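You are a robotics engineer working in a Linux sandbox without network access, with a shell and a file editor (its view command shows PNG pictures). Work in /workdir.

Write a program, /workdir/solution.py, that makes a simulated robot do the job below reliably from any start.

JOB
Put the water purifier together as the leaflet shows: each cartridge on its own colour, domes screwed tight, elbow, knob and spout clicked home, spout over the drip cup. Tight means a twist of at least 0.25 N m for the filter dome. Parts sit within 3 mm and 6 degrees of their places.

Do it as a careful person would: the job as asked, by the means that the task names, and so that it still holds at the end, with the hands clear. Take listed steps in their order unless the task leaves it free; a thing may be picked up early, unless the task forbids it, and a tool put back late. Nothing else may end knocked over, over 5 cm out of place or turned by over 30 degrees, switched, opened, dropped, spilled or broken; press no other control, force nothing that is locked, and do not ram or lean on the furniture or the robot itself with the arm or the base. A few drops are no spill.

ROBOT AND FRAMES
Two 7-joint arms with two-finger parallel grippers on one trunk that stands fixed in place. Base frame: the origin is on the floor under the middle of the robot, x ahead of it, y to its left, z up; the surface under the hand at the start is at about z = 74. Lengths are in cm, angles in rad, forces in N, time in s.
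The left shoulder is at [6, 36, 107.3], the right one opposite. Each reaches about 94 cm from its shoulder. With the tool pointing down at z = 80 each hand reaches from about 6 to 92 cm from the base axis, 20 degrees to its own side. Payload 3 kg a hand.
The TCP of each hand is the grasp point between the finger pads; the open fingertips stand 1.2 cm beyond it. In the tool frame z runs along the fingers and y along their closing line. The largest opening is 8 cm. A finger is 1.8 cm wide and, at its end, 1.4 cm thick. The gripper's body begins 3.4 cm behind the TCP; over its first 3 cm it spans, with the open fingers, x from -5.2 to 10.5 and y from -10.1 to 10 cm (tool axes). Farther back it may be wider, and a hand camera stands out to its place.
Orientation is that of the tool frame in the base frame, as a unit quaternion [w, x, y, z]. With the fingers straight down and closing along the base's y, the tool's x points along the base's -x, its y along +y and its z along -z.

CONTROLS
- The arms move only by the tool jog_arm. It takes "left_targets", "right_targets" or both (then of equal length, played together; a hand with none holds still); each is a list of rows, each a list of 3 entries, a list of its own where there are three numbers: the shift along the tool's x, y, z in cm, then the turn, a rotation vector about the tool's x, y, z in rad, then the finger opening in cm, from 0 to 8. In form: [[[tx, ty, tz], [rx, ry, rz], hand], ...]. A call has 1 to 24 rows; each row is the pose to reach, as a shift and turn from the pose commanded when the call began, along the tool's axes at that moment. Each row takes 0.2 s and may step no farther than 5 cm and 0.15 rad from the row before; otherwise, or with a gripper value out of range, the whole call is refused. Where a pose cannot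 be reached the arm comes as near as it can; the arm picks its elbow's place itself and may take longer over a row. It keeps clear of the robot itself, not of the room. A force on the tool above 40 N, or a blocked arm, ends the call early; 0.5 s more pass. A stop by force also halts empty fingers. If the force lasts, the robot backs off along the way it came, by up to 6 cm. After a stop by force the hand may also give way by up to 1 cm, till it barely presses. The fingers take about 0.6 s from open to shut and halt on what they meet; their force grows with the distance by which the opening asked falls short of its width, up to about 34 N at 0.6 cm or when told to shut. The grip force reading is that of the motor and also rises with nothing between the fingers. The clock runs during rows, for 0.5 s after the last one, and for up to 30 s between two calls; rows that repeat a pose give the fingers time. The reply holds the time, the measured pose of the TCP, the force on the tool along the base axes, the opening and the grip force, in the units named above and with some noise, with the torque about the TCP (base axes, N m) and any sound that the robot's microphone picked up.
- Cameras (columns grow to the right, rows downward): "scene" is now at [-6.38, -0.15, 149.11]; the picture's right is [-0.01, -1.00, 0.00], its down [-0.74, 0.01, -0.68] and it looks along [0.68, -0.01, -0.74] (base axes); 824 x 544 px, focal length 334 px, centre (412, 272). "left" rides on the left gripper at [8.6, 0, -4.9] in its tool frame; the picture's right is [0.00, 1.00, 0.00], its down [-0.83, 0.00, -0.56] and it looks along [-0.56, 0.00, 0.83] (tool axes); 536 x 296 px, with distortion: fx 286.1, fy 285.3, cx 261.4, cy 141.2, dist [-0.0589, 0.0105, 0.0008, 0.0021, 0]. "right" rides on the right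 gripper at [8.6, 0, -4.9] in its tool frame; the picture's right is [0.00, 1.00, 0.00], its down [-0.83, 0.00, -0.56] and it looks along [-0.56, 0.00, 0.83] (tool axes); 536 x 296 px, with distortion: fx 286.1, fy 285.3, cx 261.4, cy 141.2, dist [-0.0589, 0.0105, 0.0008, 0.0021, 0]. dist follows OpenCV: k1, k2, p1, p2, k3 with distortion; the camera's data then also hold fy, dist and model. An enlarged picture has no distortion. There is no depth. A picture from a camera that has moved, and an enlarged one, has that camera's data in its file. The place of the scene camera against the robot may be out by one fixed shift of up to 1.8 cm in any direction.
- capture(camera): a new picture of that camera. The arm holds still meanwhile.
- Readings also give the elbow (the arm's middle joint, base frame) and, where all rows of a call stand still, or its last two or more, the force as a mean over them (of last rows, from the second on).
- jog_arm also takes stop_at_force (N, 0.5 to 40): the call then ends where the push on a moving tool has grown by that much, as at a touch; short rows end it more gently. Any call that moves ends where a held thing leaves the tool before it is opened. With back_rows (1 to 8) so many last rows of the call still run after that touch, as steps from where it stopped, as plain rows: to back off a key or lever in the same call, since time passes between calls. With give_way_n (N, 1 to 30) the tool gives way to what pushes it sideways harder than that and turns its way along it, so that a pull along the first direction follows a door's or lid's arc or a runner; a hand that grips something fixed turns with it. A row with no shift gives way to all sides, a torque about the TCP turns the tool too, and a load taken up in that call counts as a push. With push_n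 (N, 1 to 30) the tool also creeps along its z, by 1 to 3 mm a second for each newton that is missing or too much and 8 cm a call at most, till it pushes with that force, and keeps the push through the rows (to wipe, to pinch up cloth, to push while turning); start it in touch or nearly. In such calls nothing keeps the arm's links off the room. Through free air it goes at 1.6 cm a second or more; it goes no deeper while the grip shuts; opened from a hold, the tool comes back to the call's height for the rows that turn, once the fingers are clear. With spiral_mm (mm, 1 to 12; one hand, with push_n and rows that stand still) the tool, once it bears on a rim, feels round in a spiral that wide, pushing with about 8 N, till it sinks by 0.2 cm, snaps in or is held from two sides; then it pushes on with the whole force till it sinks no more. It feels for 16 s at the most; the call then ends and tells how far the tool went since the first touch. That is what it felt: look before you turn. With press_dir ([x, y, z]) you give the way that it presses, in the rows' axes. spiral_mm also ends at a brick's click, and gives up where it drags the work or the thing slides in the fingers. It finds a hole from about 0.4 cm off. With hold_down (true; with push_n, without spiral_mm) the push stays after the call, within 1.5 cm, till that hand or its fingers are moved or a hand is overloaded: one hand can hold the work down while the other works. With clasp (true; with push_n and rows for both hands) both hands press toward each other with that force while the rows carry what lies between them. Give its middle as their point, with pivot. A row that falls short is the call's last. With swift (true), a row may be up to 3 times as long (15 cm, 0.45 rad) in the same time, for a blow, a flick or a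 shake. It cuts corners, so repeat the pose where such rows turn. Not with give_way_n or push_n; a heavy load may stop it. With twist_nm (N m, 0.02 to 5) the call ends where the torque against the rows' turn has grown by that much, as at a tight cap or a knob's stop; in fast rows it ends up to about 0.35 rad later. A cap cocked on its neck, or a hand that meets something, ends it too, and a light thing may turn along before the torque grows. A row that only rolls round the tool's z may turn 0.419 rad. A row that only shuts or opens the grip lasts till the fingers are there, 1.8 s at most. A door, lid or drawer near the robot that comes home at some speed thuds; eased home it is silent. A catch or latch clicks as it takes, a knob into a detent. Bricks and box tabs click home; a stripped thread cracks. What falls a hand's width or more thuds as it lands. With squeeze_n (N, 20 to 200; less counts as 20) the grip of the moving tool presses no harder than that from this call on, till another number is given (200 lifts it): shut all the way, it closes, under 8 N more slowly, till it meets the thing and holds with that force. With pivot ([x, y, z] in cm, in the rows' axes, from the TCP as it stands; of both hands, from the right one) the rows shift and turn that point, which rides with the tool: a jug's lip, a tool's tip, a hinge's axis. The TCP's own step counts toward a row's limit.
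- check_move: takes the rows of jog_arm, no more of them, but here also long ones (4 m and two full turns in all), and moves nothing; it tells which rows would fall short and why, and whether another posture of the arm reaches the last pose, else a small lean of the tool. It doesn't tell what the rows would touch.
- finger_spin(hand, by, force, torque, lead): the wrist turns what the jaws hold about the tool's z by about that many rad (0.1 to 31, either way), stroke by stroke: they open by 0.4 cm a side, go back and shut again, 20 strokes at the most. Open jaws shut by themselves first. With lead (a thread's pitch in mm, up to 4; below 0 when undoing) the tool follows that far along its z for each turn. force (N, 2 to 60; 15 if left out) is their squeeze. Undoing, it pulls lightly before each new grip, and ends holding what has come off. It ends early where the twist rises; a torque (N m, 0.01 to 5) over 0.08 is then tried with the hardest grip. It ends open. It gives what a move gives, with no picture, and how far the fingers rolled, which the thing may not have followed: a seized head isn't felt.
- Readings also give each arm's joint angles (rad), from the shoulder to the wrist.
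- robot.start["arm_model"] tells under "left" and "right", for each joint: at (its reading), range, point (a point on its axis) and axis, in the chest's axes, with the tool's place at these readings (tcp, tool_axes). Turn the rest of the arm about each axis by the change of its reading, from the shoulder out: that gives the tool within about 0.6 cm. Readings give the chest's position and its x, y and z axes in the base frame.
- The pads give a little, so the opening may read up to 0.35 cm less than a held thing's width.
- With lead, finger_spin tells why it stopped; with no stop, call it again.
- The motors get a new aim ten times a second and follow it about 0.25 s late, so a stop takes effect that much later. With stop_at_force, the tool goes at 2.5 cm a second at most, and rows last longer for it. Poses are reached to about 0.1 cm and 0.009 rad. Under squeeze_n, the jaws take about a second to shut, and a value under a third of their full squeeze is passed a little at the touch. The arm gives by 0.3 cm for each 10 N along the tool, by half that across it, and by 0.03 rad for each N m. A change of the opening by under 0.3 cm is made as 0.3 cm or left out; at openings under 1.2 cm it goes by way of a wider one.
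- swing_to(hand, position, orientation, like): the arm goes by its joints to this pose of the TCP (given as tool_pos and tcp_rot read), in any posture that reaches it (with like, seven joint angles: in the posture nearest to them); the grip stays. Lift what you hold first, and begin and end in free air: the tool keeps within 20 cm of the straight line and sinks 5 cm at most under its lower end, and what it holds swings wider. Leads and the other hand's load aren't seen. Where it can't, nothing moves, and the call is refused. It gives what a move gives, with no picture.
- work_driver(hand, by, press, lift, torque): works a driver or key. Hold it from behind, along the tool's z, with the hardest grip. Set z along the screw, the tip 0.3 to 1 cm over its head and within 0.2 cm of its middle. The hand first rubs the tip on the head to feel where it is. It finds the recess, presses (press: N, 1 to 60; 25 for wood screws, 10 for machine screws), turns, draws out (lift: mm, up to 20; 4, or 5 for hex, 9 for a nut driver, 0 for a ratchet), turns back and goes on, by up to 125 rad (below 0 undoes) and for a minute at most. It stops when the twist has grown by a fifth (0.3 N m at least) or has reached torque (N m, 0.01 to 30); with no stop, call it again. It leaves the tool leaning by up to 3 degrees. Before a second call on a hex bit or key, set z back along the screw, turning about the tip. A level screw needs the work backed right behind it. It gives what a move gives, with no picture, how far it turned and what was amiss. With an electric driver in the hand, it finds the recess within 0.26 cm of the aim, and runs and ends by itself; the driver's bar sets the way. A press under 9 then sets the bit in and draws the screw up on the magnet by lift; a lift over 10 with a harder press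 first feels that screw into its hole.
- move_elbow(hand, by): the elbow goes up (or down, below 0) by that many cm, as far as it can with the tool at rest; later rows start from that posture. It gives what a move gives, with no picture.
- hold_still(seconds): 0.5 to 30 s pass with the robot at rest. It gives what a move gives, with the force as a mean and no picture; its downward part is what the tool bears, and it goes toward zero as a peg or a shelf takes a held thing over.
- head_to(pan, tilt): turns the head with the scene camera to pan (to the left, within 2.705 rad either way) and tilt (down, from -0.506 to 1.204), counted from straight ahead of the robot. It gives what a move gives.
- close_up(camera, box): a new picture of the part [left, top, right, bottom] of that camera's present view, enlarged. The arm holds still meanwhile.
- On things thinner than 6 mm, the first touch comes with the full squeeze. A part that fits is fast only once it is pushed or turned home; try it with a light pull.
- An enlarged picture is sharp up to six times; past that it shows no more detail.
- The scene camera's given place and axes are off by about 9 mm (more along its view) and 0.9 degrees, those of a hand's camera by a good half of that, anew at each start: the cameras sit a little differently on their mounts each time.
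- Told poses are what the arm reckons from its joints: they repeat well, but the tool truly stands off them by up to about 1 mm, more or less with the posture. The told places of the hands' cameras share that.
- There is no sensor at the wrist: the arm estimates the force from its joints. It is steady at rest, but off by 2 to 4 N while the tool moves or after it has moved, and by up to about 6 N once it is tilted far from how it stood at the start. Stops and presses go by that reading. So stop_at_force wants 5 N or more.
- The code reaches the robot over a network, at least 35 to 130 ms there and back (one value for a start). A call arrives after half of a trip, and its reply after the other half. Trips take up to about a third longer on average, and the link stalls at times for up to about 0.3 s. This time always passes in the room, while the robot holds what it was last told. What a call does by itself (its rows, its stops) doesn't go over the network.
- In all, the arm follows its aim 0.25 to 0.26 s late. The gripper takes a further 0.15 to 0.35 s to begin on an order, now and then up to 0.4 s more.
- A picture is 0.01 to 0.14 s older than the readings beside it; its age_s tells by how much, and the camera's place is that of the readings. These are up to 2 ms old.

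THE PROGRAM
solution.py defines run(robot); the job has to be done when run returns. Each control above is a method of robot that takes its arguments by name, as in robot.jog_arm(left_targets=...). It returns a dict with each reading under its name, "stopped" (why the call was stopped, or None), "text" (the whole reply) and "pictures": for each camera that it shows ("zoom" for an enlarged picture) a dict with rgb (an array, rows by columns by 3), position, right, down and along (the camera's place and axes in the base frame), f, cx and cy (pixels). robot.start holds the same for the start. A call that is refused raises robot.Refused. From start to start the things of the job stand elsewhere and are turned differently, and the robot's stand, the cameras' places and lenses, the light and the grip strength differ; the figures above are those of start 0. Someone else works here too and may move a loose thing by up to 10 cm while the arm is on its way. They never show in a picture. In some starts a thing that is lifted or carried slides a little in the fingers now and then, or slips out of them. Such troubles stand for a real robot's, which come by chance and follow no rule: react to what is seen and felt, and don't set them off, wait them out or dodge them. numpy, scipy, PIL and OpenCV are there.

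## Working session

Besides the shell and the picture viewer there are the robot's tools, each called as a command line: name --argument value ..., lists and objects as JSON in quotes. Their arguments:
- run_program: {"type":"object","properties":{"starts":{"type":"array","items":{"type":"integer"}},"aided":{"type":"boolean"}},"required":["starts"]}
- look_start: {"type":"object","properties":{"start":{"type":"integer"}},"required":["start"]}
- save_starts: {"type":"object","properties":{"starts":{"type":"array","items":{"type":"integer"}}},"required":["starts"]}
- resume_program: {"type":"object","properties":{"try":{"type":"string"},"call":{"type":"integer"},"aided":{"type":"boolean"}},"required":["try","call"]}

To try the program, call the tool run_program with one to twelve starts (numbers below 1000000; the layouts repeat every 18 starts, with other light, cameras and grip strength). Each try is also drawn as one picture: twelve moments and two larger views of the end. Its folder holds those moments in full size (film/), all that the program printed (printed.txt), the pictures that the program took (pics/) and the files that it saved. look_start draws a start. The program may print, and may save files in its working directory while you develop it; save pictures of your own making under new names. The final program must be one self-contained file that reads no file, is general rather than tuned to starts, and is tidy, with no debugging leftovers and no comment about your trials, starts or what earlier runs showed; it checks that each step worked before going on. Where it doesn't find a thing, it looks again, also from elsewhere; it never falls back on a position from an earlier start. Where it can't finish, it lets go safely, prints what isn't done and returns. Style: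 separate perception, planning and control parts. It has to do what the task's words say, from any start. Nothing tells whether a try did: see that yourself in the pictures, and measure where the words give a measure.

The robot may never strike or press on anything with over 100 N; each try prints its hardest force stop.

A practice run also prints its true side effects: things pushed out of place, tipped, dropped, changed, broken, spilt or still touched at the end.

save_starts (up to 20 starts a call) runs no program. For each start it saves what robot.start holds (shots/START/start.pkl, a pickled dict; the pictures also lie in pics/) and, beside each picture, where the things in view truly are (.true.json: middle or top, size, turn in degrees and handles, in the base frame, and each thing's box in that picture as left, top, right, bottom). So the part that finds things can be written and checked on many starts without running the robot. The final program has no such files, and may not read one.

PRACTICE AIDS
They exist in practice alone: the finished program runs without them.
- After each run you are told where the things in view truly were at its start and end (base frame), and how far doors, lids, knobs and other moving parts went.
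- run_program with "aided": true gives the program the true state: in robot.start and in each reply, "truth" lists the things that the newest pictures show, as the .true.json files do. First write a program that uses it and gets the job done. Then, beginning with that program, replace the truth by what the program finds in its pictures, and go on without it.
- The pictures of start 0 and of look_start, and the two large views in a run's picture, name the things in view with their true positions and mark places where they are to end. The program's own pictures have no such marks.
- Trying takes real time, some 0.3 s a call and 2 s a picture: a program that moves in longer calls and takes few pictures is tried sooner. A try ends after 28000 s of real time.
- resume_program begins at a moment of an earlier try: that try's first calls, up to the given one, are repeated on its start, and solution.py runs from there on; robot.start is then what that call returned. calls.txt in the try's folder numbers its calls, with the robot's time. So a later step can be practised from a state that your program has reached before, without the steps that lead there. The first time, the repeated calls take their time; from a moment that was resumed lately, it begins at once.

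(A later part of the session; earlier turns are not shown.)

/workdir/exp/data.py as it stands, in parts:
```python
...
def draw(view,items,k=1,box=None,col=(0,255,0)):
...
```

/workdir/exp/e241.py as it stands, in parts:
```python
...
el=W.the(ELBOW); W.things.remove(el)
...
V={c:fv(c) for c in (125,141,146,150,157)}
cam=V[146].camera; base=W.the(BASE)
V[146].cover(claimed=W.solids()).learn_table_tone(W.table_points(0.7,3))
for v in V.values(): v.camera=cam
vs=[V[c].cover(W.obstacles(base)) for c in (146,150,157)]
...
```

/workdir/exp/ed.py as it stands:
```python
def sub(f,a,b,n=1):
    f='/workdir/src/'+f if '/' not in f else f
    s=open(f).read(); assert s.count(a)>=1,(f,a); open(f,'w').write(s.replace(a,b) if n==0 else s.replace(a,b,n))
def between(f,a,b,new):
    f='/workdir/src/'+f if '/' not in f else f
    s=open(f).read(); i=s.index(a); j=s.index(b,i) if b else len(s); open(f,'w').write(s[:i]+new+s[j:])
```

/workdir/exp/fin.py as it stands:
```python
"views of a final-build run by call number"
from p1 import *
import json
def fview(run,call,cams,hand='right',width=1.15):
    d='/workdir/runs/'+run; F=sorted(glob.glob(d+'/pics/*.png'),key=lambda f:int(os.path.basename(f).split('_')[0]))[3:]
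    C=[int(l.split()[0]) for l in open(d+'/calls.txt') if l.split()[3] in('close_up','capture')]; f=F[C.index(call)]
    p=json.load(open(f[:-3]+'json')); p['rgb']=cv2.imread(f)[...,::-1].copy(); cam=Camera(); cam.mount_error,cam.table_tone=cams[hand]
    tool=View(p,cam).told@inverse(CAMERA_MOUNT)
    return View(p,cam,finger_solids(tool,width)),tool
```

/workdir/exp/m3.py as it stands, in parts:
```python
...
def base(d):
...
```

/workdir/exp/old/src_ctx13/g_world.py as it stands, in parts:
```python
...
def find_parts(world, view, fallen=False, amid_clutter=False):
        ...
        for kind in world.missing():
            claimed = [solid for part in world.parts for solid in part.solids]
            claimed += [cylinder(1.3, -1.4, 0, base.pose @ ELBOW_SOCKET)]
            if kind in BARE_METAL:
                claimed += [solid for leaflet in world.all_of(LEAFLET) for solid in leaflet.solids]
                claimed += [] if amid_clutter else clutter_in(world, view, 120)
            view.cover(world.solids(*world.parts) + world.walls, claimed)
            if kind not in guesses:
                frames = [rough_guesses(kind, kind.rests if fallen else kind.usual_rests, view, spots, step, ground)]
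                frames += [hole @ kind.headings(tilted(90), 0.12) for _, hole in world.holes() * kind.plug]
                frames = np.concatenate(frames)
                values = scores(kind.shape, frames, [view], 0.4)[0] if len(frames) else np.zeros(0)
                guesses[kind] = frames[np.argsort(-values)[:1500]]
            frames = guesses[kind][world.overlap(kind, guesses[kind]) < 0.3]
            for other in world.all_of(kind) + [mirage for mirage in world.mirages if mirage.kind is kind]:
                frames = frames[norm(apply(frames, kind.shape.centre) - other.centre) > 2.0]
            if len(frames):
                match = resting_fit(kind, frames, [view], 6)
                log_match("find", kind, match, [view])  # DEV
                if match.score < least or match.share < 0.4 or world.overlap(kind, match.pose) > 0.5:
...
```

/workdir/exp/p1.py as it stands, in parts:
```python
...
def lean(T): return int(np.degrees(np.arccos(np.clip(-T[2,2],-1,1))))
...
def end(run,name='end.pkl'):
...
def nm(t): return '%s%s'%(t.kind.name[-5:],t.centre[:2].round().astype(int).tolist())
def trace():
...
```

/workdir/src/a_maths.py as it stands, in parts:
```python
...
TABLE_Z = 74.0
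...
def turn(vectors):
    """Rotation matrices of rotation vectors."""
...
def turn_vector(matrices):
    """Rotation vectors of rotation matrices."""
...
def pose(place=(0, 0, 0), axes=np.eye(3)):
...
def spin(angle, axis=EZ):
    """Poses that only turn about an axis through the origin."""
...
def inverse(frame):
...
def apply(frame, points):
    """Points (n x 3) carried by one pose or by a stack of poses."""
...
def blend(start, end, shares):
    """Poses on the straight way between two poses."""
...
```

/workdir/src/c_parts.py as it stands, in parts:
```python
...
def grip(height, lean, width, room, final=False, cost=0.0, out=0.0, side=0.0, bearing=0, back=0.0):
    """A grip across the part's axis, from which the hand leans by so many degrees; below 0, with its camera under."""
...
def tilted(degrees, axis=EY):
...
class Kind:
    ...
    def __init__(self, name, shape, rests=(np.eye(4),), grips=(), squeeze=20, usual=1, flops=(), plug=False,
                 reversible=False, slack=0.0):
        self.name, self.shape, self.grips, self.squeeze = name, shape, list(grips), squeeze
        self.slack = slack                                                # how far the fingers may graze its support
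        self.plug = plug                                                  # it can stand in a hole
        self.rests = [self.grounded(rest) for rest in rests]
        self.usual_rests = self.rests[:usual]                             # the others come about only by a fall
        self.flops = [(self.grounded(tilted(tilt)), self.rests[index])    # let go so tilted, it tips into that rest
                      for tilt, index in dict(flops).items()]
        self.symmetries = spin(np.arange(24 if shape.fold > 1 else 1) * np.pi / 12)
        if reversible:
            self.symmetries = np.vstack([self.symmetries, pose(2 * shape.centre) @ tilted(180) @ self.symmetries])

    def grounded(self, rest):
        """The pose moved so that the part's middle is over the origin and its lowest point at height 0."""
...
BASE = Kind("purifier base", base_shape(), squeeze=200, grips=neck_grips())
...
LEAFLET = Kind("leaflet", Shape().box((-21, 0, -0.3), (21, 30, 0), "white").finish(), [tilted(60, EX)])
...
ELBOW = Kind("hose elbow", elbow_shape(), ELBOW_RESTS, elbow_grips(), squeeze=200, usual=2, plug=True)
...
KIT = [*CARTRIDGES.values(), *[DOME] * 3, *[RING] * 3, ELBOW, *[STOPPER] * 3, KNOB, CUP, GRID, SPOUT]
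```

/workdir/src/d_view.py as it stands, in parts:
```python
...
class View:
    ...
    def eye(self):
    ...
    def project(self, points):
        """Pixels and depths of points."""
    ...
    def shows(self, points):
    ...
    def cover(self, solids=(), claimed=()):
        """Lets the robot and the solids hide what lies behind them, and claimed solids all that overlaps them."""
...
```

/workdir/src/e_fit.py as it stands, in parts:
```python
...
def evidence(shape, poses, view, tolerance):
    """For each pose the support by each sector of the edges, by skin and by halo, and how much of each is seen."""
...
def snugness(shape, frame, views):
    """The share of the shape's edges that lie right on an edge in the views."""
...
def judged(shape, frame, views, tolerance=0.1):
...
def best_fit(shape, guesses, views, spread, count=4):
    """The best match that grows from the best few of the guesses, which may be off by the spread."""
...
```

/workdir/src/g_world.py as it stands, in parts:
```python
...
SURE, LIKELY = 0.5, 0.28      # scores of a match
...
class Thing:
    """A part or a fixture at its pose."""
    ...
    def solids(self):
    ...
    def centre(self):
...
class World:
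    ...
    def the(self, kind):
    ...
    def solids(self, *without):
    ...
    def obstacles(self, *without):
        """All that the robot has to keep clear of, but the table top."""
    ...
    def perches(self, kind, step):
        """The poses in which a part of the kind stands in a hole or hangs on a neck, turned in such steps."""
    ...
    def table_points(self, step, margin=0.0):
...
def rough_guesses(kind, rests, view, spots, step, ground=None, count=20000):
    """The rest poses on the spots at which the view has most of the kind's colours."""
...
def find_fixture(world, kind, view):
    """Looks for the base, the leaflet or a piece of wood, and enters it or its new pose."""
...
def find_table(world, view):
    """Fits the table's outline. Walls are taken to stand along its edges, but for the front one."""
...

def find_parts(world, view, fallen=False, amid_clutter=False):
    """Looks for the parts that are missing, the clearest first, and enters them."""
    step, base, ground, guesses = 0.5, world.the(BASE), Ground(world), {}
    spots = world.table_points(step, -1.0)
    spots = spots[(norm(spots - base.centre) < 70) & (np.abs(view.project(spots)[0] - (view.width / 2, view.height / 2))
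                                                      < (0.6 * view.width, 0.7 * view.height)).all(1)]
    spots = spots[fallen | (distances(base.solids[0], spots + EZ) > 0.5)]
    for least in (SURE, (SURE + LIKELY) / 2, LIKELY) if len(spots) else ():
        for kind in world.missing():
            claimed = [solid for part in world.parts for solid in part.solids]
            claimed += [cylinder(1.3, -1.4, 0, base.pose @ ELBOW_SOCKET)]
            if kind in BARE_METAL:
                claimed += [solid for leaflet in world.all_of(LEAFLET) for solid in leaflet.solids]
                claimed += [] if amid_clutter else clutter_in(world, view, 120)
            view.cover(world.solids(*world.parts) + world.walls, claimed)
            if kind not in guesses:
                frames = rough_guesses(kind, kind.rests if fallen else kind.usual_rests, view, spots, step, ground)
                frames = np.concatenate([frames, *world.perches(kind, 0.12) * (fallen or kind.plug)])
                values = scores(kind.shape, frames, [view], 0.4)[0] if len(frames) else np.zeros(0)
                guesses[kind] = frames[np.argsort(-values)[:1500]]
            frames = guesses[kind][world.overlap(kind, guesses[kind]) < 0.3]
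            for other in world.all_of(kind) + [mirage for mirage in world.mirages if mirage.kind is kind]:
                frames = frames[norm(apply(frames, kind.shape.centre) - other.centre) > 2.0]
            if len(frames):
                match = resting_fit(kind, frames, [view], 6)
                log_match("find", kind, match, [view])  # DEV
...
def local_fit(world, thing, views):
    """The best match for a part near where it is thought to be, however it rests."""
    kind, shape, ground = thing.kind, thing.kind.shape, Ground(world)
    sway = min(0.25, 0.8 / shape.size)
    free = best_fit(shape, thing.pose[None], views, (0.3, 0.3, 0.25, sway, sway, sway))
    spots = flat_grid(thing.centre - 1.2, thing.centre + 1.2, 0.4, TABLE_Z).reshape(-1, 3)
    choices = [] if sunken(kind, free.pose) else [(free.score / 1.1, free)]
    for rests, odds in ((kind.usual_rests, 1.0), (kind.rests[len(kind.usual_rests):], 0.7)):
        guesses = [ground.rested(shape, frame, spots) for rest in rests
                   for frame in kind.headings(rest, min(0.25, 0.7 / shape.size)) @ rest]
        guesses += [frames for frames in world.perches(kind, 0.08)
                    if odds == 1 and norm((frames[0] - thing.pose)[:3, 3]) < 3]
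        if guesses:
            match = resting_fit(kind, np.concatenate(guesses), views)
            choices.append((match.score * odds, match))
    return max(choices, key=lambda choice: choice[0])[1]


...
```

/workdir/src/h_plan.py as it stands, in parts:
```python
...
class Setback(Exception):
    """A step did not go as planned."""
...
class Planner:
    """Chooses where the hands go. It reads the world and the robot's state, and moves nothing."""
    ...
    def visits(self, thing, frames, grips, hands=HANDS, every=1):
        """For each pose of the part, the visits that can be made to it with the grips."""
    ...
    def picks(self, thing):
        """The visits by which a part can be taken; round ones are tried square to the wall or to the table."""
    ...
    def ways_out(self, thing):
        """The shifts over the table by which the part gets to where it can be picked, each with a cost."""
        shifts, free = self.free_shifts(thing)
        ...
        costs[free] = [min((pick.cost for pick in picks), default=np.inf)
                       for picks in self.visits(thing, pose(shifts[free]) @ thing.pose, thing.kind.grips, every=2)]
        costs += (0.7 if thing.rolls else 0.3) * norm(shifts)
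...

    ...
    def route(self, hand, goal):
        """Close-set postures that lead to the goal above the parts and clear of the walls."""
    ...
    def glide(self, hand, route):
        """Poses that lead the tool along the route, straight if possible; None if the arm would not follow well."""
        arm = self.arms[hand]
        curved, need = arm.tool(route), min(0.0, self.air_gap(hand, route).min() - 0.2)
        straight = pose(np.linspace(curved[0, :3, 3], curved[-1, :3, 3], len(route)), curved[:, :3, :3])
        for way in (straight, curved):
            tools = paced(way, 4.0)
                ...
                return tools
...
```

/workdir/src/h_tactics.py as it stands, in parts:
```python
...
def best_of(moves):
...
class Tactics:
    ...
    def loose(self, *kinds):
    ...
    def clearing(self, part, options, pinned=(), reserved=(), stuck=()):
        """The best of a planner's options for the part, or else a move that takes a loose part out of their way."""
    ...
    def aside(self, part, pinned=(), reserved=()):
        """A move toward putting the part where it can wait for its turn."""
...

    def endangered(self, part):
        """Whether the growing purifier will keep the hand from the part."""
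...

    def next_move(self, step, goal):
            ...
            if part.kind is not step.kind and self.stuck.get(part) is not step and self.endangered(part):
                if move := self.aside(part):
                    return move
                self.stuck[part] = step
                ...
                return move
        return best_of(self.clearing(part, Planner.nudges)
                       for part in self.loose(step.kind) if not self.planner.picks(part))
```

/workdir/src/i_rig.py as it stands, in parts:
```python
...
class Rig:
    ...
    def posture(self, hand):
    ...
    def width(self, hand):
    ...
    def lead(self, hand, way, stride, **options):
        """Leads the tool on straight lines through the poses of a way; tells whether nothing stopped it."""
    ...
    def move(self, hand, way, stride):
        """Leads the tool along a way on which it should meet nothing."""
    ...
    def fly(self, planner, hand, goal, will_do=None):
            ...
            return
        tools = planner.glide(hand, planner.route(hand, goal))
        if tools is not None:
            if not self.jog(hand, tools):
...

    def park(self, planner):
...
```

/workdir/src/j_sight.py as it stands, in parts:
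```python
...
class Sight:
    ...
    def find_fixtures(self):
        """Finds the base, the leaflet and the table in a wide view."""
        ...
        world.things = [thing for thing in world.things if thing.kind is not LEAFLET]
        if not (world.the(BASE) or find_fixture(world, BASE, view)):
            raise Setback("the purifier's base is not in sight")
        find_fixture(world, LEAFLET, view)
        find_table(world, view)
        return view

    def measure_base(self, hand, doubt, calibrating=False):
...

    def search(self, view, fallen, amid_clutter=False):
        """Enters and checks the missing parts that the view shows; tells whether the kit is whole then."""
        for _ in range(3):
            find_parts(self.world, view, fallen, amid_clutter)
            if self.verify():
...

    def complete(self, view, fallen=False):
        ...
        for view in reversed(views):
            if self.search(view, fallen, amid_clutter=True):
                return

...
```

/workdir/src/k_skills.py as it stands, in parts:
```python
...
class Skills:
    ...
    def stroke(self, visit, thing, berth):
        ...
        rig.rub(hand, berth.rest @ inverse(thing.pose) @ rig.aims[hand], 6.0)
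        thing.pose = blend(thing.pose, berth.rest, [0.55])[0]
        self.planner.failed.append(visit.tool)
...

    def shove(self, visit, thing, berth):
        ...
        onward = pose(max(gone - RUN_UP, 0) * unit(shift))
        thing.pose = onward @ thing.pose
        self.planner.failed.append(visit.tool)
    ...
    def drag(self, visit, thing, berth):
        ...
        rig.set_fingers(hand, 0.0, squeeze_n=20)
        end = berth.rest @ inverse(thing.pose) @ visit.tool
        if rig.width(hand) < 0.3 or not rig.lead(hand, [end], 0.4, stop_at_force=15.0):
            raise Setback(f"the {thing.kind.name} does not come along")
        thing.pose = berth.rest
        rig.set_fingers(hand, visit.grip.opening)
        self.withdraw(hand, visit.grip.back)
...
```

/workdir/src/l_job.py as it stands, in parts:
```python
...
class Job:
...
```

```bash
cd /workdir && grep -n "def learn_table_tone" -B8 -A14 src/d_view.py; grep -n "def spread_over" -A4 src/*.py; ./exp/t <<'EOF'
from fin import *
W,P,TT=end('040_start133','world.pkl')
print(W.table_bounds,[nm(t) for t in W.things])
import json
for c in (125,141,146,150,157):
    v,tool=fview('055_start241',c,{'right':(np.eye(4),None)}); print(c,v.eye,v.width,v.f,v.cover(claimed=W.solids()).shows(W.table_points(.7,3)).sum())
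EOF
```

```text
46-        if known is None:
47-            return None
48-        for offset, least in (((0, 0, 0), 0.03), (DECK_TONE, 0.05)):
49-            alike = np.all(np.abs(tones - known - offset)[:, 1:] < (0.16, 0.03), 1)
50-            if alike.mean() > least:
51-                return np.float32([np.median(tones[alike, 0]) - offset[0], *known[1:]])
52-        return np.float32([tones[:, 0].mean() - 0.2, *known[1:]])
53-
54:    def learn_table_tone(self, points):
55-        """Takes the commonest tone at the points for the table's."""
56-        tones, seen = self.tones_at(points)
57-        tones = tones[seen][spread_over(600, seen.sum())]
58-        alike = np.all(np.abs(tones[:, None] - tones) < (0.4, 0.12, 0.025), -1)
59-        self.table_tone = self.camera.table_tone = np.median(tones[alike[alike.sum(1).argmax()]], 0)
60-
61-    @property
62-    def frame(self):
63-        return self.told @ self.camera.mount_error
64-
65-    @property
66-    def eye(self):
67-        return self.frame[:3, 3]
68-
src/b_shape.py:50:def spread_over(count, total):
src/b_shape.py-51-    return (np.arange(count) * total) // count
src/b_shape.py-52-
src/b_shape.py-53-
src/b_shape.py-54-def evenly_seen(rows, eye, count):
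[[ 32.75 -55.  ]
 [102.    74.  ]] [' base[57, -23]', 'aflet[85, -21]', 'board[40, -26]', 'block[68, 0]', 'ridge[56, 2]', 'ridge[52, 17]', 'ridge[58, 9]', ' dome[54, -46]', ' dome[48, -53]', ' ring[41, -15]', ' ring[40, -22]', ' ring[42, -7]', 'opper[47, 2]', 'opper[31, -43]', 'opper[33, -20]', 'knob[43, -40]', 'p cup[60, -58]', ' grid[34, -53]', 'spout[71, 7]', 'elbow[72, -21]', ' dome[77, -51]']
125 [ 70.25 -37.72 100.29] 536 311.8 936
141 [ 71.62 -28.76 100.37] 536 311.9 841
146 [ 65.92 -36.03 100.29] 536 284.2 1891
150 [ 74.46 -56.83 100.3 ] 536 285.4 1625
157 [ 38.65  -6.52 100.4 ] 536 297.6 1467
```

```bash
cd /workdir && ./exp/t <<'EOF'
from ed import *
sub('c_parts.py','''        self.flops = [(self''','''        self.leanings = [self.grounded(tilted(tilt) @ frame) for tilt in range(15, 180, 30)        # any side down
                         for frame in spin(np.arange(0, 6.1 / shape.fold, 0.53 / np.sin(np.radians(tilt))))]
        self.flops = [(self''')
sub('g_world.py','''def find_parts(world, view, fallen=False, amid_clutter=False):
    """Looks for the parts that are missing, the clearest first, and enters them."""''','''def find_parts(world, view, fallen=False, anyhow=False):
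    """Looks for the missing parts, the clearest first, and enters them; anyhow, also leaning or amid clutter."""''')
sub('g_world.py','[] if amid_clutter else','[] if anyhow else')
sub('g_world.py','''                frames = rough_guesses(kind, kind.rests if fallen else kind.usual_rests, view, spots, step, ground)
''','''                rests = (kind.rests if fallen else kind.usual_rests) + kind.leanings * anyhow
                frames = rough_guesses(kind, rests, view, spots, step, ground)
''')
sub('g_world.py','''    for rests, odds in ((kind.usual_rests, 1.0), (kind.rests[len(kind.usual_rests):], 0.7)):
''','''    for rests, odds in ((kind.usual_rests, 1.0), (kind.rests[len(kind.usual_rests):], 0.7), (kind.leanings, 0.7)):
        if rests is kind.leanings and any(match.score > SURE for _, match in choices):
            break
''')
sub('j_sight.py','def search(self, view, fallen, amid_clutter=False)','def search(self, view, fallen, anyhow=False)')
sub('j_sight.py','find_parts(self.world, view, fallen, amid_clutter)','find_parts(self.world, view, fallen, anyhow)')
sub('j_sight.py','amid_clutter=True','anyhow=True')
sub('j_sight.py','''        if not (world.the(BASE) or find_fixture(world, BASE, view)):
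            raise Setback("the purifier's base is not in sight")
        find_fixture(world, LEAFLET, view)
        find_table(world, view)
        return view
''','''        base = world.the(BASE) or find_fixture(world, BASE, view)
        find_fixture(world, LEAFLET, view)
        find_table(world, view)
        if not base:
            raise Setback("the purifier's base is not in sight")
''')
s=open('e241.py').read().replace('for v in V.values(): v.camera=cam','''V={c:fview(run,c,{'right':(np.eye(4),cam.table_tone)},'right',1.3)[0] for c in V}
for v in V.values(): v.camera=cam''')
open('e241.py','w').write(s)
EOF
grep -n "ROUND =" src/*.py; grep -n "find_fixtures" src/*.py
./exp/t <<'EOF'
from e241 import *
print(base.pose[:3,3],cam.mount_error[:3,3],[judged(BASE.shape,base.pose,[v]).score for v in vs],[len(k.leanings) for k in KIT])
for c,view in V.items():
    t0=time.time(); find_parts(W,view,True,True); e=W.the(ELBOW)
    print(c,e and (round(e.score,2),e.centre.round(1),e.pose[:3,0].round(2),e.pose[:3,2].round(2)),'%.1f s'%(time.time()-t0))
    if e: W.things.remove(e)
    if e and c==146:
        t0=time.time(); vv=[V[k].cover(W.obstacles()) for k in (125,146,150)]; m=local_fit(W,e,vv); print('multi',m.score,snugness(ELBOW.shape,m.pose,vv),m.pose.round(2),time.time()-t0); pickle.dump(m.pose,open('el241.pkl','wb'))
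el.pose=pickle.load(open('el241.pkl','rb')); W.things.append(el)
print(len(P.picks(el)),TT.endangered(el)); trace(); m=TT.aside(el); print(m and (m.skill,m.cost,lean(m.visit.tool),m.visit.grip.width,m.berth.rest.round(2)))
EOF
```

```text
src/b_shape.py:8:ROUND = 360                                           # the fold of a shape that is simply round
src/j_sight.py:53:    def find_fixtures(self):
src/j_sight.py:122:            self.find_fixtures()
src/j_sight.py:125:        self.find_fixtures()
[ 57.189 -23.142  74.   ] [-0.219 -0.017 -0.078] [0.4278524473552969, 0.31793563408349396, 0.5031974179866671] [6, 6, 6, 6, 6, 6, 6, 6, 6, 48, 6, 6, 6, 6, 6, 6, 48]
125 (0.32, array([ 67.9, -18.2,  76. ]), array([-0.13,  0.01,  0.99]), array([-0.14, -0.99, -0.  ])) 25.4 s
141 (0.35, array([ 68.4, -18.2,  76.8]), array([ 0.23,  0.89, -0.39]), array([-0.27, -0.33, -0.9 ])) 21.3 s
146 (0.29, array([ 68.1, -18.7,  76.4]), array([ 0.15,  0.97, -0.21]), array([-0.05, -0.21, -0.98])) 59.9 s
multi 0.15602271146764427 0.4266666666666667 [[  0.18   0.98  -0.06  68.09]
 [  0.97  -0.19  -0.18 -19.12]
 [ -0.19  -0.02  -0.98  77.23]
 [  0.     0.     0.     1.  ]] 1.8827238082885742
150 (0.29, array([ 68.2, -19.2,  76.5]), array([-0.1 , -0.02,  0.99]), array([-0.12, -0.99, -0.03])) 60.5 s
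157 None 53.6 s
0 True
aside elbow[68, -18] 
  transfer elbow[68, -18] 
  -> None 0s
  clearing elbow[68, -18] lifts
  -> None 0s
  clearing elbow[68, -18] draws
    draws elbow[68, -18] 
    -> 0 0s
    draws elbow[68, -18] 
    -> 0 0s
  -> None 0s
-> None 0s
None
```

```bash
cd /workdir && sed -n 1096,1145p runs/055_start241/calls.txt | awk '{printf "%s:%s ",$1,$4}'; ./exp/t <<'EOF'
from e241 import *
T=pose((67.9,-18.2,76),np.column_stack([(-.13,.01,.99),np.cross((-.14,-.99,0),(-.13,.01,.99)),(-.14,-.99,0)])); T[:3,:3]=turn(turn_vector(T[:3,:3])); T=T@pose(-ELBOW.shape.centre)
ims=[]
for c in (125,141,146,150):
    v=V[c].cover(W.obstacles()); m=best_fit(ELBOW.shape,T[None],[v],(.25,.25,.1,.1,.1,.1)); print(c,m.score,m.share,snugness(ELBOW.shape,m.pose,[v]),apply(m.pose,ELBOW.shape.centre),evidence(ELBOW.shape,m.pose[None],v,.12).round(2).tolist())
    u=v.project(T[None,:3,3])[0][0]; x0=int(np.clip(u[0]-50,0,436)); y0=int(np.clip(u[1]-50,0,194))
    ims.append(draw(v,[(ELBOW.shape,m.pose),(BASE.shape,base.pose)],4,(x0,y0,x0+100,y0+100)))
cv2.imwrite('/workdir/pics/e.png',np.hstack(ims)[...,::-1])
EOF
```

```text
1096:close_up 1097:jog_arm 1098:close_up 1099:close_up 1100:jog_arm 1101:jog_arm 1102:jog_arm 1103:jog_arm 1104:swing_to 1105:capture 1106:close_up 1107:close_up 1108:close_up 1109:close_up 1110:close_up 1111:close_up 1112:close_up 1113:close_up 1114:close_up 1115:jog_arm 1116:close_up 1117:jog_arm 1118:close_up 1119:close_up 1120:jog_arm 1121:jog_arm 1122:jog_arm 1123:jog_arm 1124:capture 1125:close_up 1126:close_up 1127:close_up 1128:close_up 1129:close_up 1130:close_up 1131:close_up 1132:close_up 1133:close_up 1134:jog_arm 1135:swing_to 1136:close_up 1137:jog_arm 1138:close_up 1139:close_up 1140:jog_arm 1141:jog_arm 1142:jog_arm 1143:jog_arm 1144:capture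 1145:close_up 125 0.31784272520512846 0.9125 0.7441860465116279 [ 67.871 -18.242  75.969] [[[0.69, 0.8, 0.81, 0.35, 0.78, 0.71, 0.74]], [[1.0, 1.0, 1.0, 0.56, 1.0, 0.97, 0.88]]]
141 0.25248810676654854 0.2375 0.9047619047619048 [ 68.007 -18.105  76.019] [[[0.52, 0.31, 0.0, 0.0, 0.14, 0.25, 0.38]], [[0.69, 0.31, 0.0, 0.0, 0.19, 0.25, 0.38]]]
146 0.3141267215224573 0.9125 0.7529411764705882 [ 68.02  -18.39   75.937] [[[0.4, 0.71, 0.54, 0.07, 0.55, 0.78, 0.77]], [[1.0, 1.0, 1.0, 0.56, 1.0, 0.97, 0.88]]]
150 0.2944681919658869 0.9875 0.76 [ 68.092 -18.32   75.943] [[[0.48, 0.57, 0.48, 0.19, 0.35, 0.85, 0.67]], [[1.0, 1.0, 1.0, 0.94, 1.0, 1.0, 0.88]]]
```

View /workdir/pics/e.png

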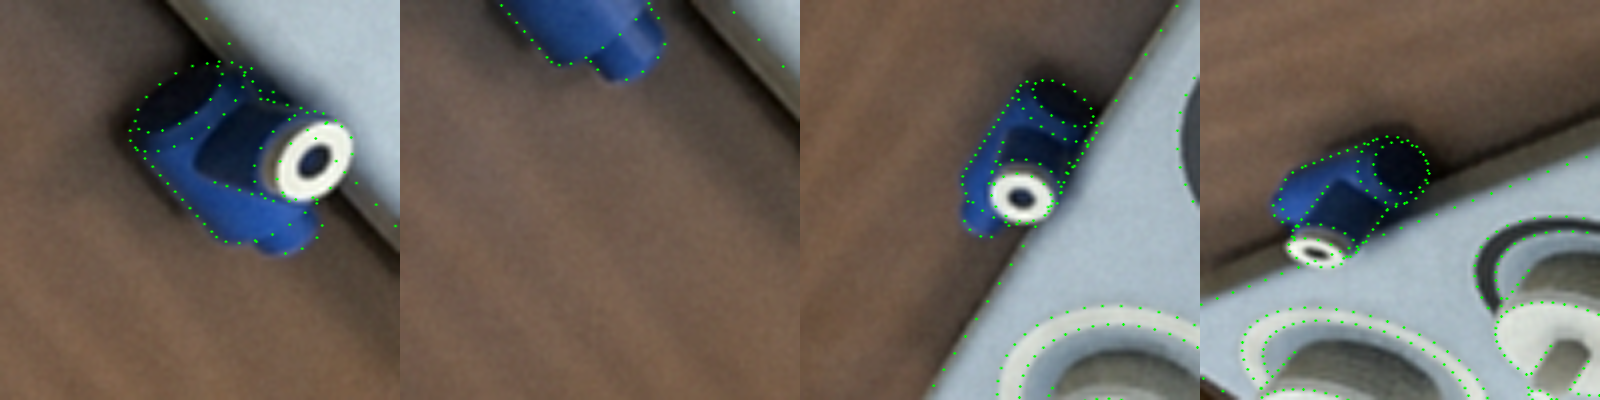

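```bash
cd /workdir && ./exp/t <<'EOF'
from e241 import *
W2,P2,TT2=end('040_start133','end.pkl'); W2.things.remove(W2.the(ELBOW)); W2.move(W2.the(BASE),base.pose)
for pair in ((1116,1118),(1136,1138)):
    vv=[fview(run,c,{'right':(cam.mount_error,cam.table_tone)},'right',4.5)[0].cover(W2.obstacles()) for c in pair]
    for start in (pickle.load(open('el241.pkl','rb')),pose((68.5,-19,74))@ELBOW.rests[0]):
        t0=time.time(); m=local_fit(W2,Thing(ELBOW,start),vv); print(pair,'%.2f %.2f'%(m.score,snugness(ELBOW.shape,m.pose,vv)),apply(m.pose,ELBOW.shape.centre),m.pose[:3,0],m.pose[:3,2],'%.1f'%(time.time()-t0))
el.pose=m.pose; pickle.dump(m.pose,open('el241t.pkl','wb')); W.things.append(el)
print(len(P.picks(el)),TT.endangered(el)); trace(); m=TT.aside(el); print(m and (m.skill,m.cost,lean(m.visit.tool),m.visit.grip.width,m.berth.rest.round(2)))
EOF
```

```text
(1116, 1118) 0.47 0.52 [ 68.007 -18.254  75.613] [-0.051 -0.048  0.998] [-0.167 -0.984 -0.056] 2.8
(1116, 1118) 0.47 0.54 [ 68.005 -18.253  75.615] [-0.052 -0.05   0.997] [-0.166 -0.984 -0.058] 1.7
(1136, 1138) 0.45 0.48 [ 67.987 -18.243  75.545] [-0.1   -0.058  0.993] [-0.165 -0.983 -0.074] 1.8
(1136, 1138) 0.45 0.47 [ 67.988 -18.249  75.523] [-0.104 -0.06   0.993] [-0.159 -0.984 -0.076] 1.7
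0 True
aside elbow[68, -18] 
  transfer elbow[68, -18] 
  -> None 0s
  clearing elbow[68, -18] lifts
  -> None 0s
  clearing elbow[68, -18] draws
    draws elbow[68, -18] 
    -> 0 0s
    draws elbow[68, -18] 
    -> 0 0s
  -> None 0s
-> None 0s
None
```

```bash
cd /workdir && ./exp/t <<'EOF'
from ed import *
sub('g_world.py','''    @property
    def rolls(self):''','''    @property
    def toppled(self):
        """Its pose once it no longer leans on anything."""
        rests = np.concatenate([rest @ self.kind.symmetries for rest in self.kind.rests])
        rest = rests[np.argmax(rests[:, 2, :3] @ self.pose[2, :3])]
        twist = self.pose @ inverse(rest)
        heading = np.arctan2(twist[1, 0] - twist[0, 1], twist[0, 0] + twist[1, 1])
        return self.pose if twist[2, 2] > 0.85 else pose((*self.centre[:2], TABLE_Z)) @ spin(heading) @ rest

    @property
    def rolls(self):''')
sub('h_plan.py','self.visits(thing, pose(shifts[free]) @ thing.pose, thing.kind.grips, every=2)','self.visits(thing, pose(shifts[free]) @ thing.toppled, thing.kind.grips, every=2)')
sub('k_skills.py','thing.pose = blend(thing.pose, berth.rest, [0.55])[0]','thing.pose, thing.score = blend(thing.pose, berth.rest, [0.55])[0], 0.0')
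sub('k_skills.py','thing.pose = onward @ thing.pose','thing.pose, thing.score = onward @ thing.toppled, 0.0')
sub('k_skills.py','''        end = berth.rest @ inverse(thing.pose) @ visit.tool
        if rig.width(hand) < 0.3 or not rig.lead(hand, [end], 0.4, stop_at_force=15.0):''','''        onward = berth.rest @ inverse(thing.pose)
        if rig.width(hand) < 0.3 or not rig.lead(hand, [onward @ visit.tool], 0.4, stop_at_force=15.0):''')
sub('k_skills.py','        thing.pose = berth.rest\n','        thing.pose, thing.score = onward @ thing.toppled, 0.0\n')
sub('g_world.py','''    for least in (SURE, (SURE + LIKELY) / 2, LIKELY) if len(spots) else ():''','''    for least in (SURE, (SURE + LIKELY) / 2, LIKELY - 0.04 * anyhow) if len(spots) else ():''')
sub('g_world.py','''                rests = (kind.rests if fallen else kind.usual_rests) + kind.leanings * anyhow
                frames = rough_guesses(kind, rests, view, spots, step, ground)
                frames = np.concatenate([frames, *world.perches(kind, 0.12) * (fallen or kind.plug)])
''','''                frames = [rough_guesses(kind, kind.rests if fallen else kind.usual_rests, view, spots, step, ground)]
                frames += [rough_guesses(kind, kind.leanings, view, spots, step)] if anyhow else []
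                frames = np.concatenate(frames + world.perches(kind, 0.12) * (fallen or kind.plug))
''')
sub('h_tactics.py','''                if move := self.aside(part):
''','''                if move := self.aside(part) or self.nudge(part):
''')
sub('h_tactics.py','''        return best_of(self.clearing(part, Planner.nudges)
                       for part in self.loose(step.kind) if not self.planner.picks(part))
''','''        return best_of(map(self.nudge, self.loose(step.kind)))
''')
sub('h_tactics.py','''    def endangered(self, part):''','''    def nudge(self, part):
        """The last resort for a part that no hand can take."""
        return None if self.planner.picks(part) else self.clearing(part, Planner.nudges)

    def endangered(self, part):''')
sub('i_rig.py','''        tools = planner.glide(hand, planner.route(hand, goal))
''','''        tools = planner.glide(hand, planner.route(hand, goal))
''')
sub('h_plan.py','''        """Poses that lead the tool along the route, straight if possible; None if the arm would not follow well."""
''','''        """Poses that lead the tool along the route, straight if possible; None if the arm would not follow well.

        The elbow strays on such a way, so there is none while the walls are known only roughly.
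        """
''')
sub('h_plan.py','        for way in (straight, curved):','        for way in () if self.world.doubt else (straight, curved):')
EOF
cat > exp/main_park.py <<'EOF'
def run(robot):
    job = Job(robot); rig = job.rig; w = job.world
    with suppress(Setback):
        job.sight.find_fixtures()
    print('base', bool(w.the(BASE)), w.table_bounds.round(1).tolist(), turn_vector(w.table[:3, :3])[2].round(2))
    call = rig.call
    def loud(name, **a):
        r = call(name, **a); print(name, a.get('hand'), r, 'leant' in rig.readings['text'], rig.posture(a.get('hand', 'right')).round(2).tolist()); return r
    rig.call = loud
    rig.park(job.planner)
EOF
python3 build.py exp/main_park.py; (./exp/t <<'EOF'
from e241 import *
for c in (125,146,150,157):
    view=V[c];t0=time.time(); find_parts(W,view,True,True); e=W.the(ELBOW)
    print(c,e and (round(e.score,2),e.centre.round(1),e.pose[:3,0].round(2),e.pose[:3,2].round(2)),'%.1f s'%(time.time()-t0))
    if e: W.things.remove(e)
el.pose=pickle.load(open('el241t.pkl','rb')); el.pose=pose((.15,0,.3))@el.pose; W.things.append(el)
print(len(P.picks(el)),TT.endangered(el)); trace(); m=TT.aside(el); print(m and (m.skill,m.cost,lean(m.visit.tool),m.visit.grip.width,m.visit.tool[:3,3],(m.berth.rest-el.pose)[:3,3].round(2)))
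m=TT.nudge(el); print(m and (m.skill,m.cost,lean(m.visit.tool),m.visit.tool[:3,3],(m.berth.rest-el.pose)[:3,3].round(2)))
EOF
)
```

```text
125 (0.33, array([ 67.9, -18.3,  76.1]), array([-0.12,  0.01,  0.99]), array([-0.13, -0.99, -0.  ])) 13.0 s
146 (0.34, array([ 68.1, -18.8,  76.6]), array([ 0.16,  0.97, -0.17]), array([-0.05, -0.16, -0.99])) 19.8 s
150 (0.29, array([ 68.2, -19.1,  76.5]), array([-0.1 , -0.01,  0.99]), array([-0.13, -0.99, -0.02])) 18.3 s
157 None 17.7 s
0 True
aside elbow[68, -18] 
  transfer elbow[68, -18] 
  -> None 0s
  clearing elbow[68, -18] lifts
  -> None 0s
  clearing elbow[68, -18] draws
    draws elbow[68, -18] 
    -> 24 4s
  -> ('elbow[68, -18]', np.float64(2.6)) 4s
-> ('elbow[68, -18]', np.float64(22.6)) 4s
('drag', np.float64(22.57983778514291), 15, np.float64(4.605820778039824), array([ 68.772, -18.297,  77.541]), array([ 0.56, -1.39,  0.  ]))
clearing elbow[68, -18] nudges
-> ('elbow[68, -18]', np.float64(-0.9)) 3s
('shove', np.float64(-0.9099358942983833), 15, array([ 68.947, -16.943,  78.231]), array([-0.33, -2.28,  0.  ]))
```

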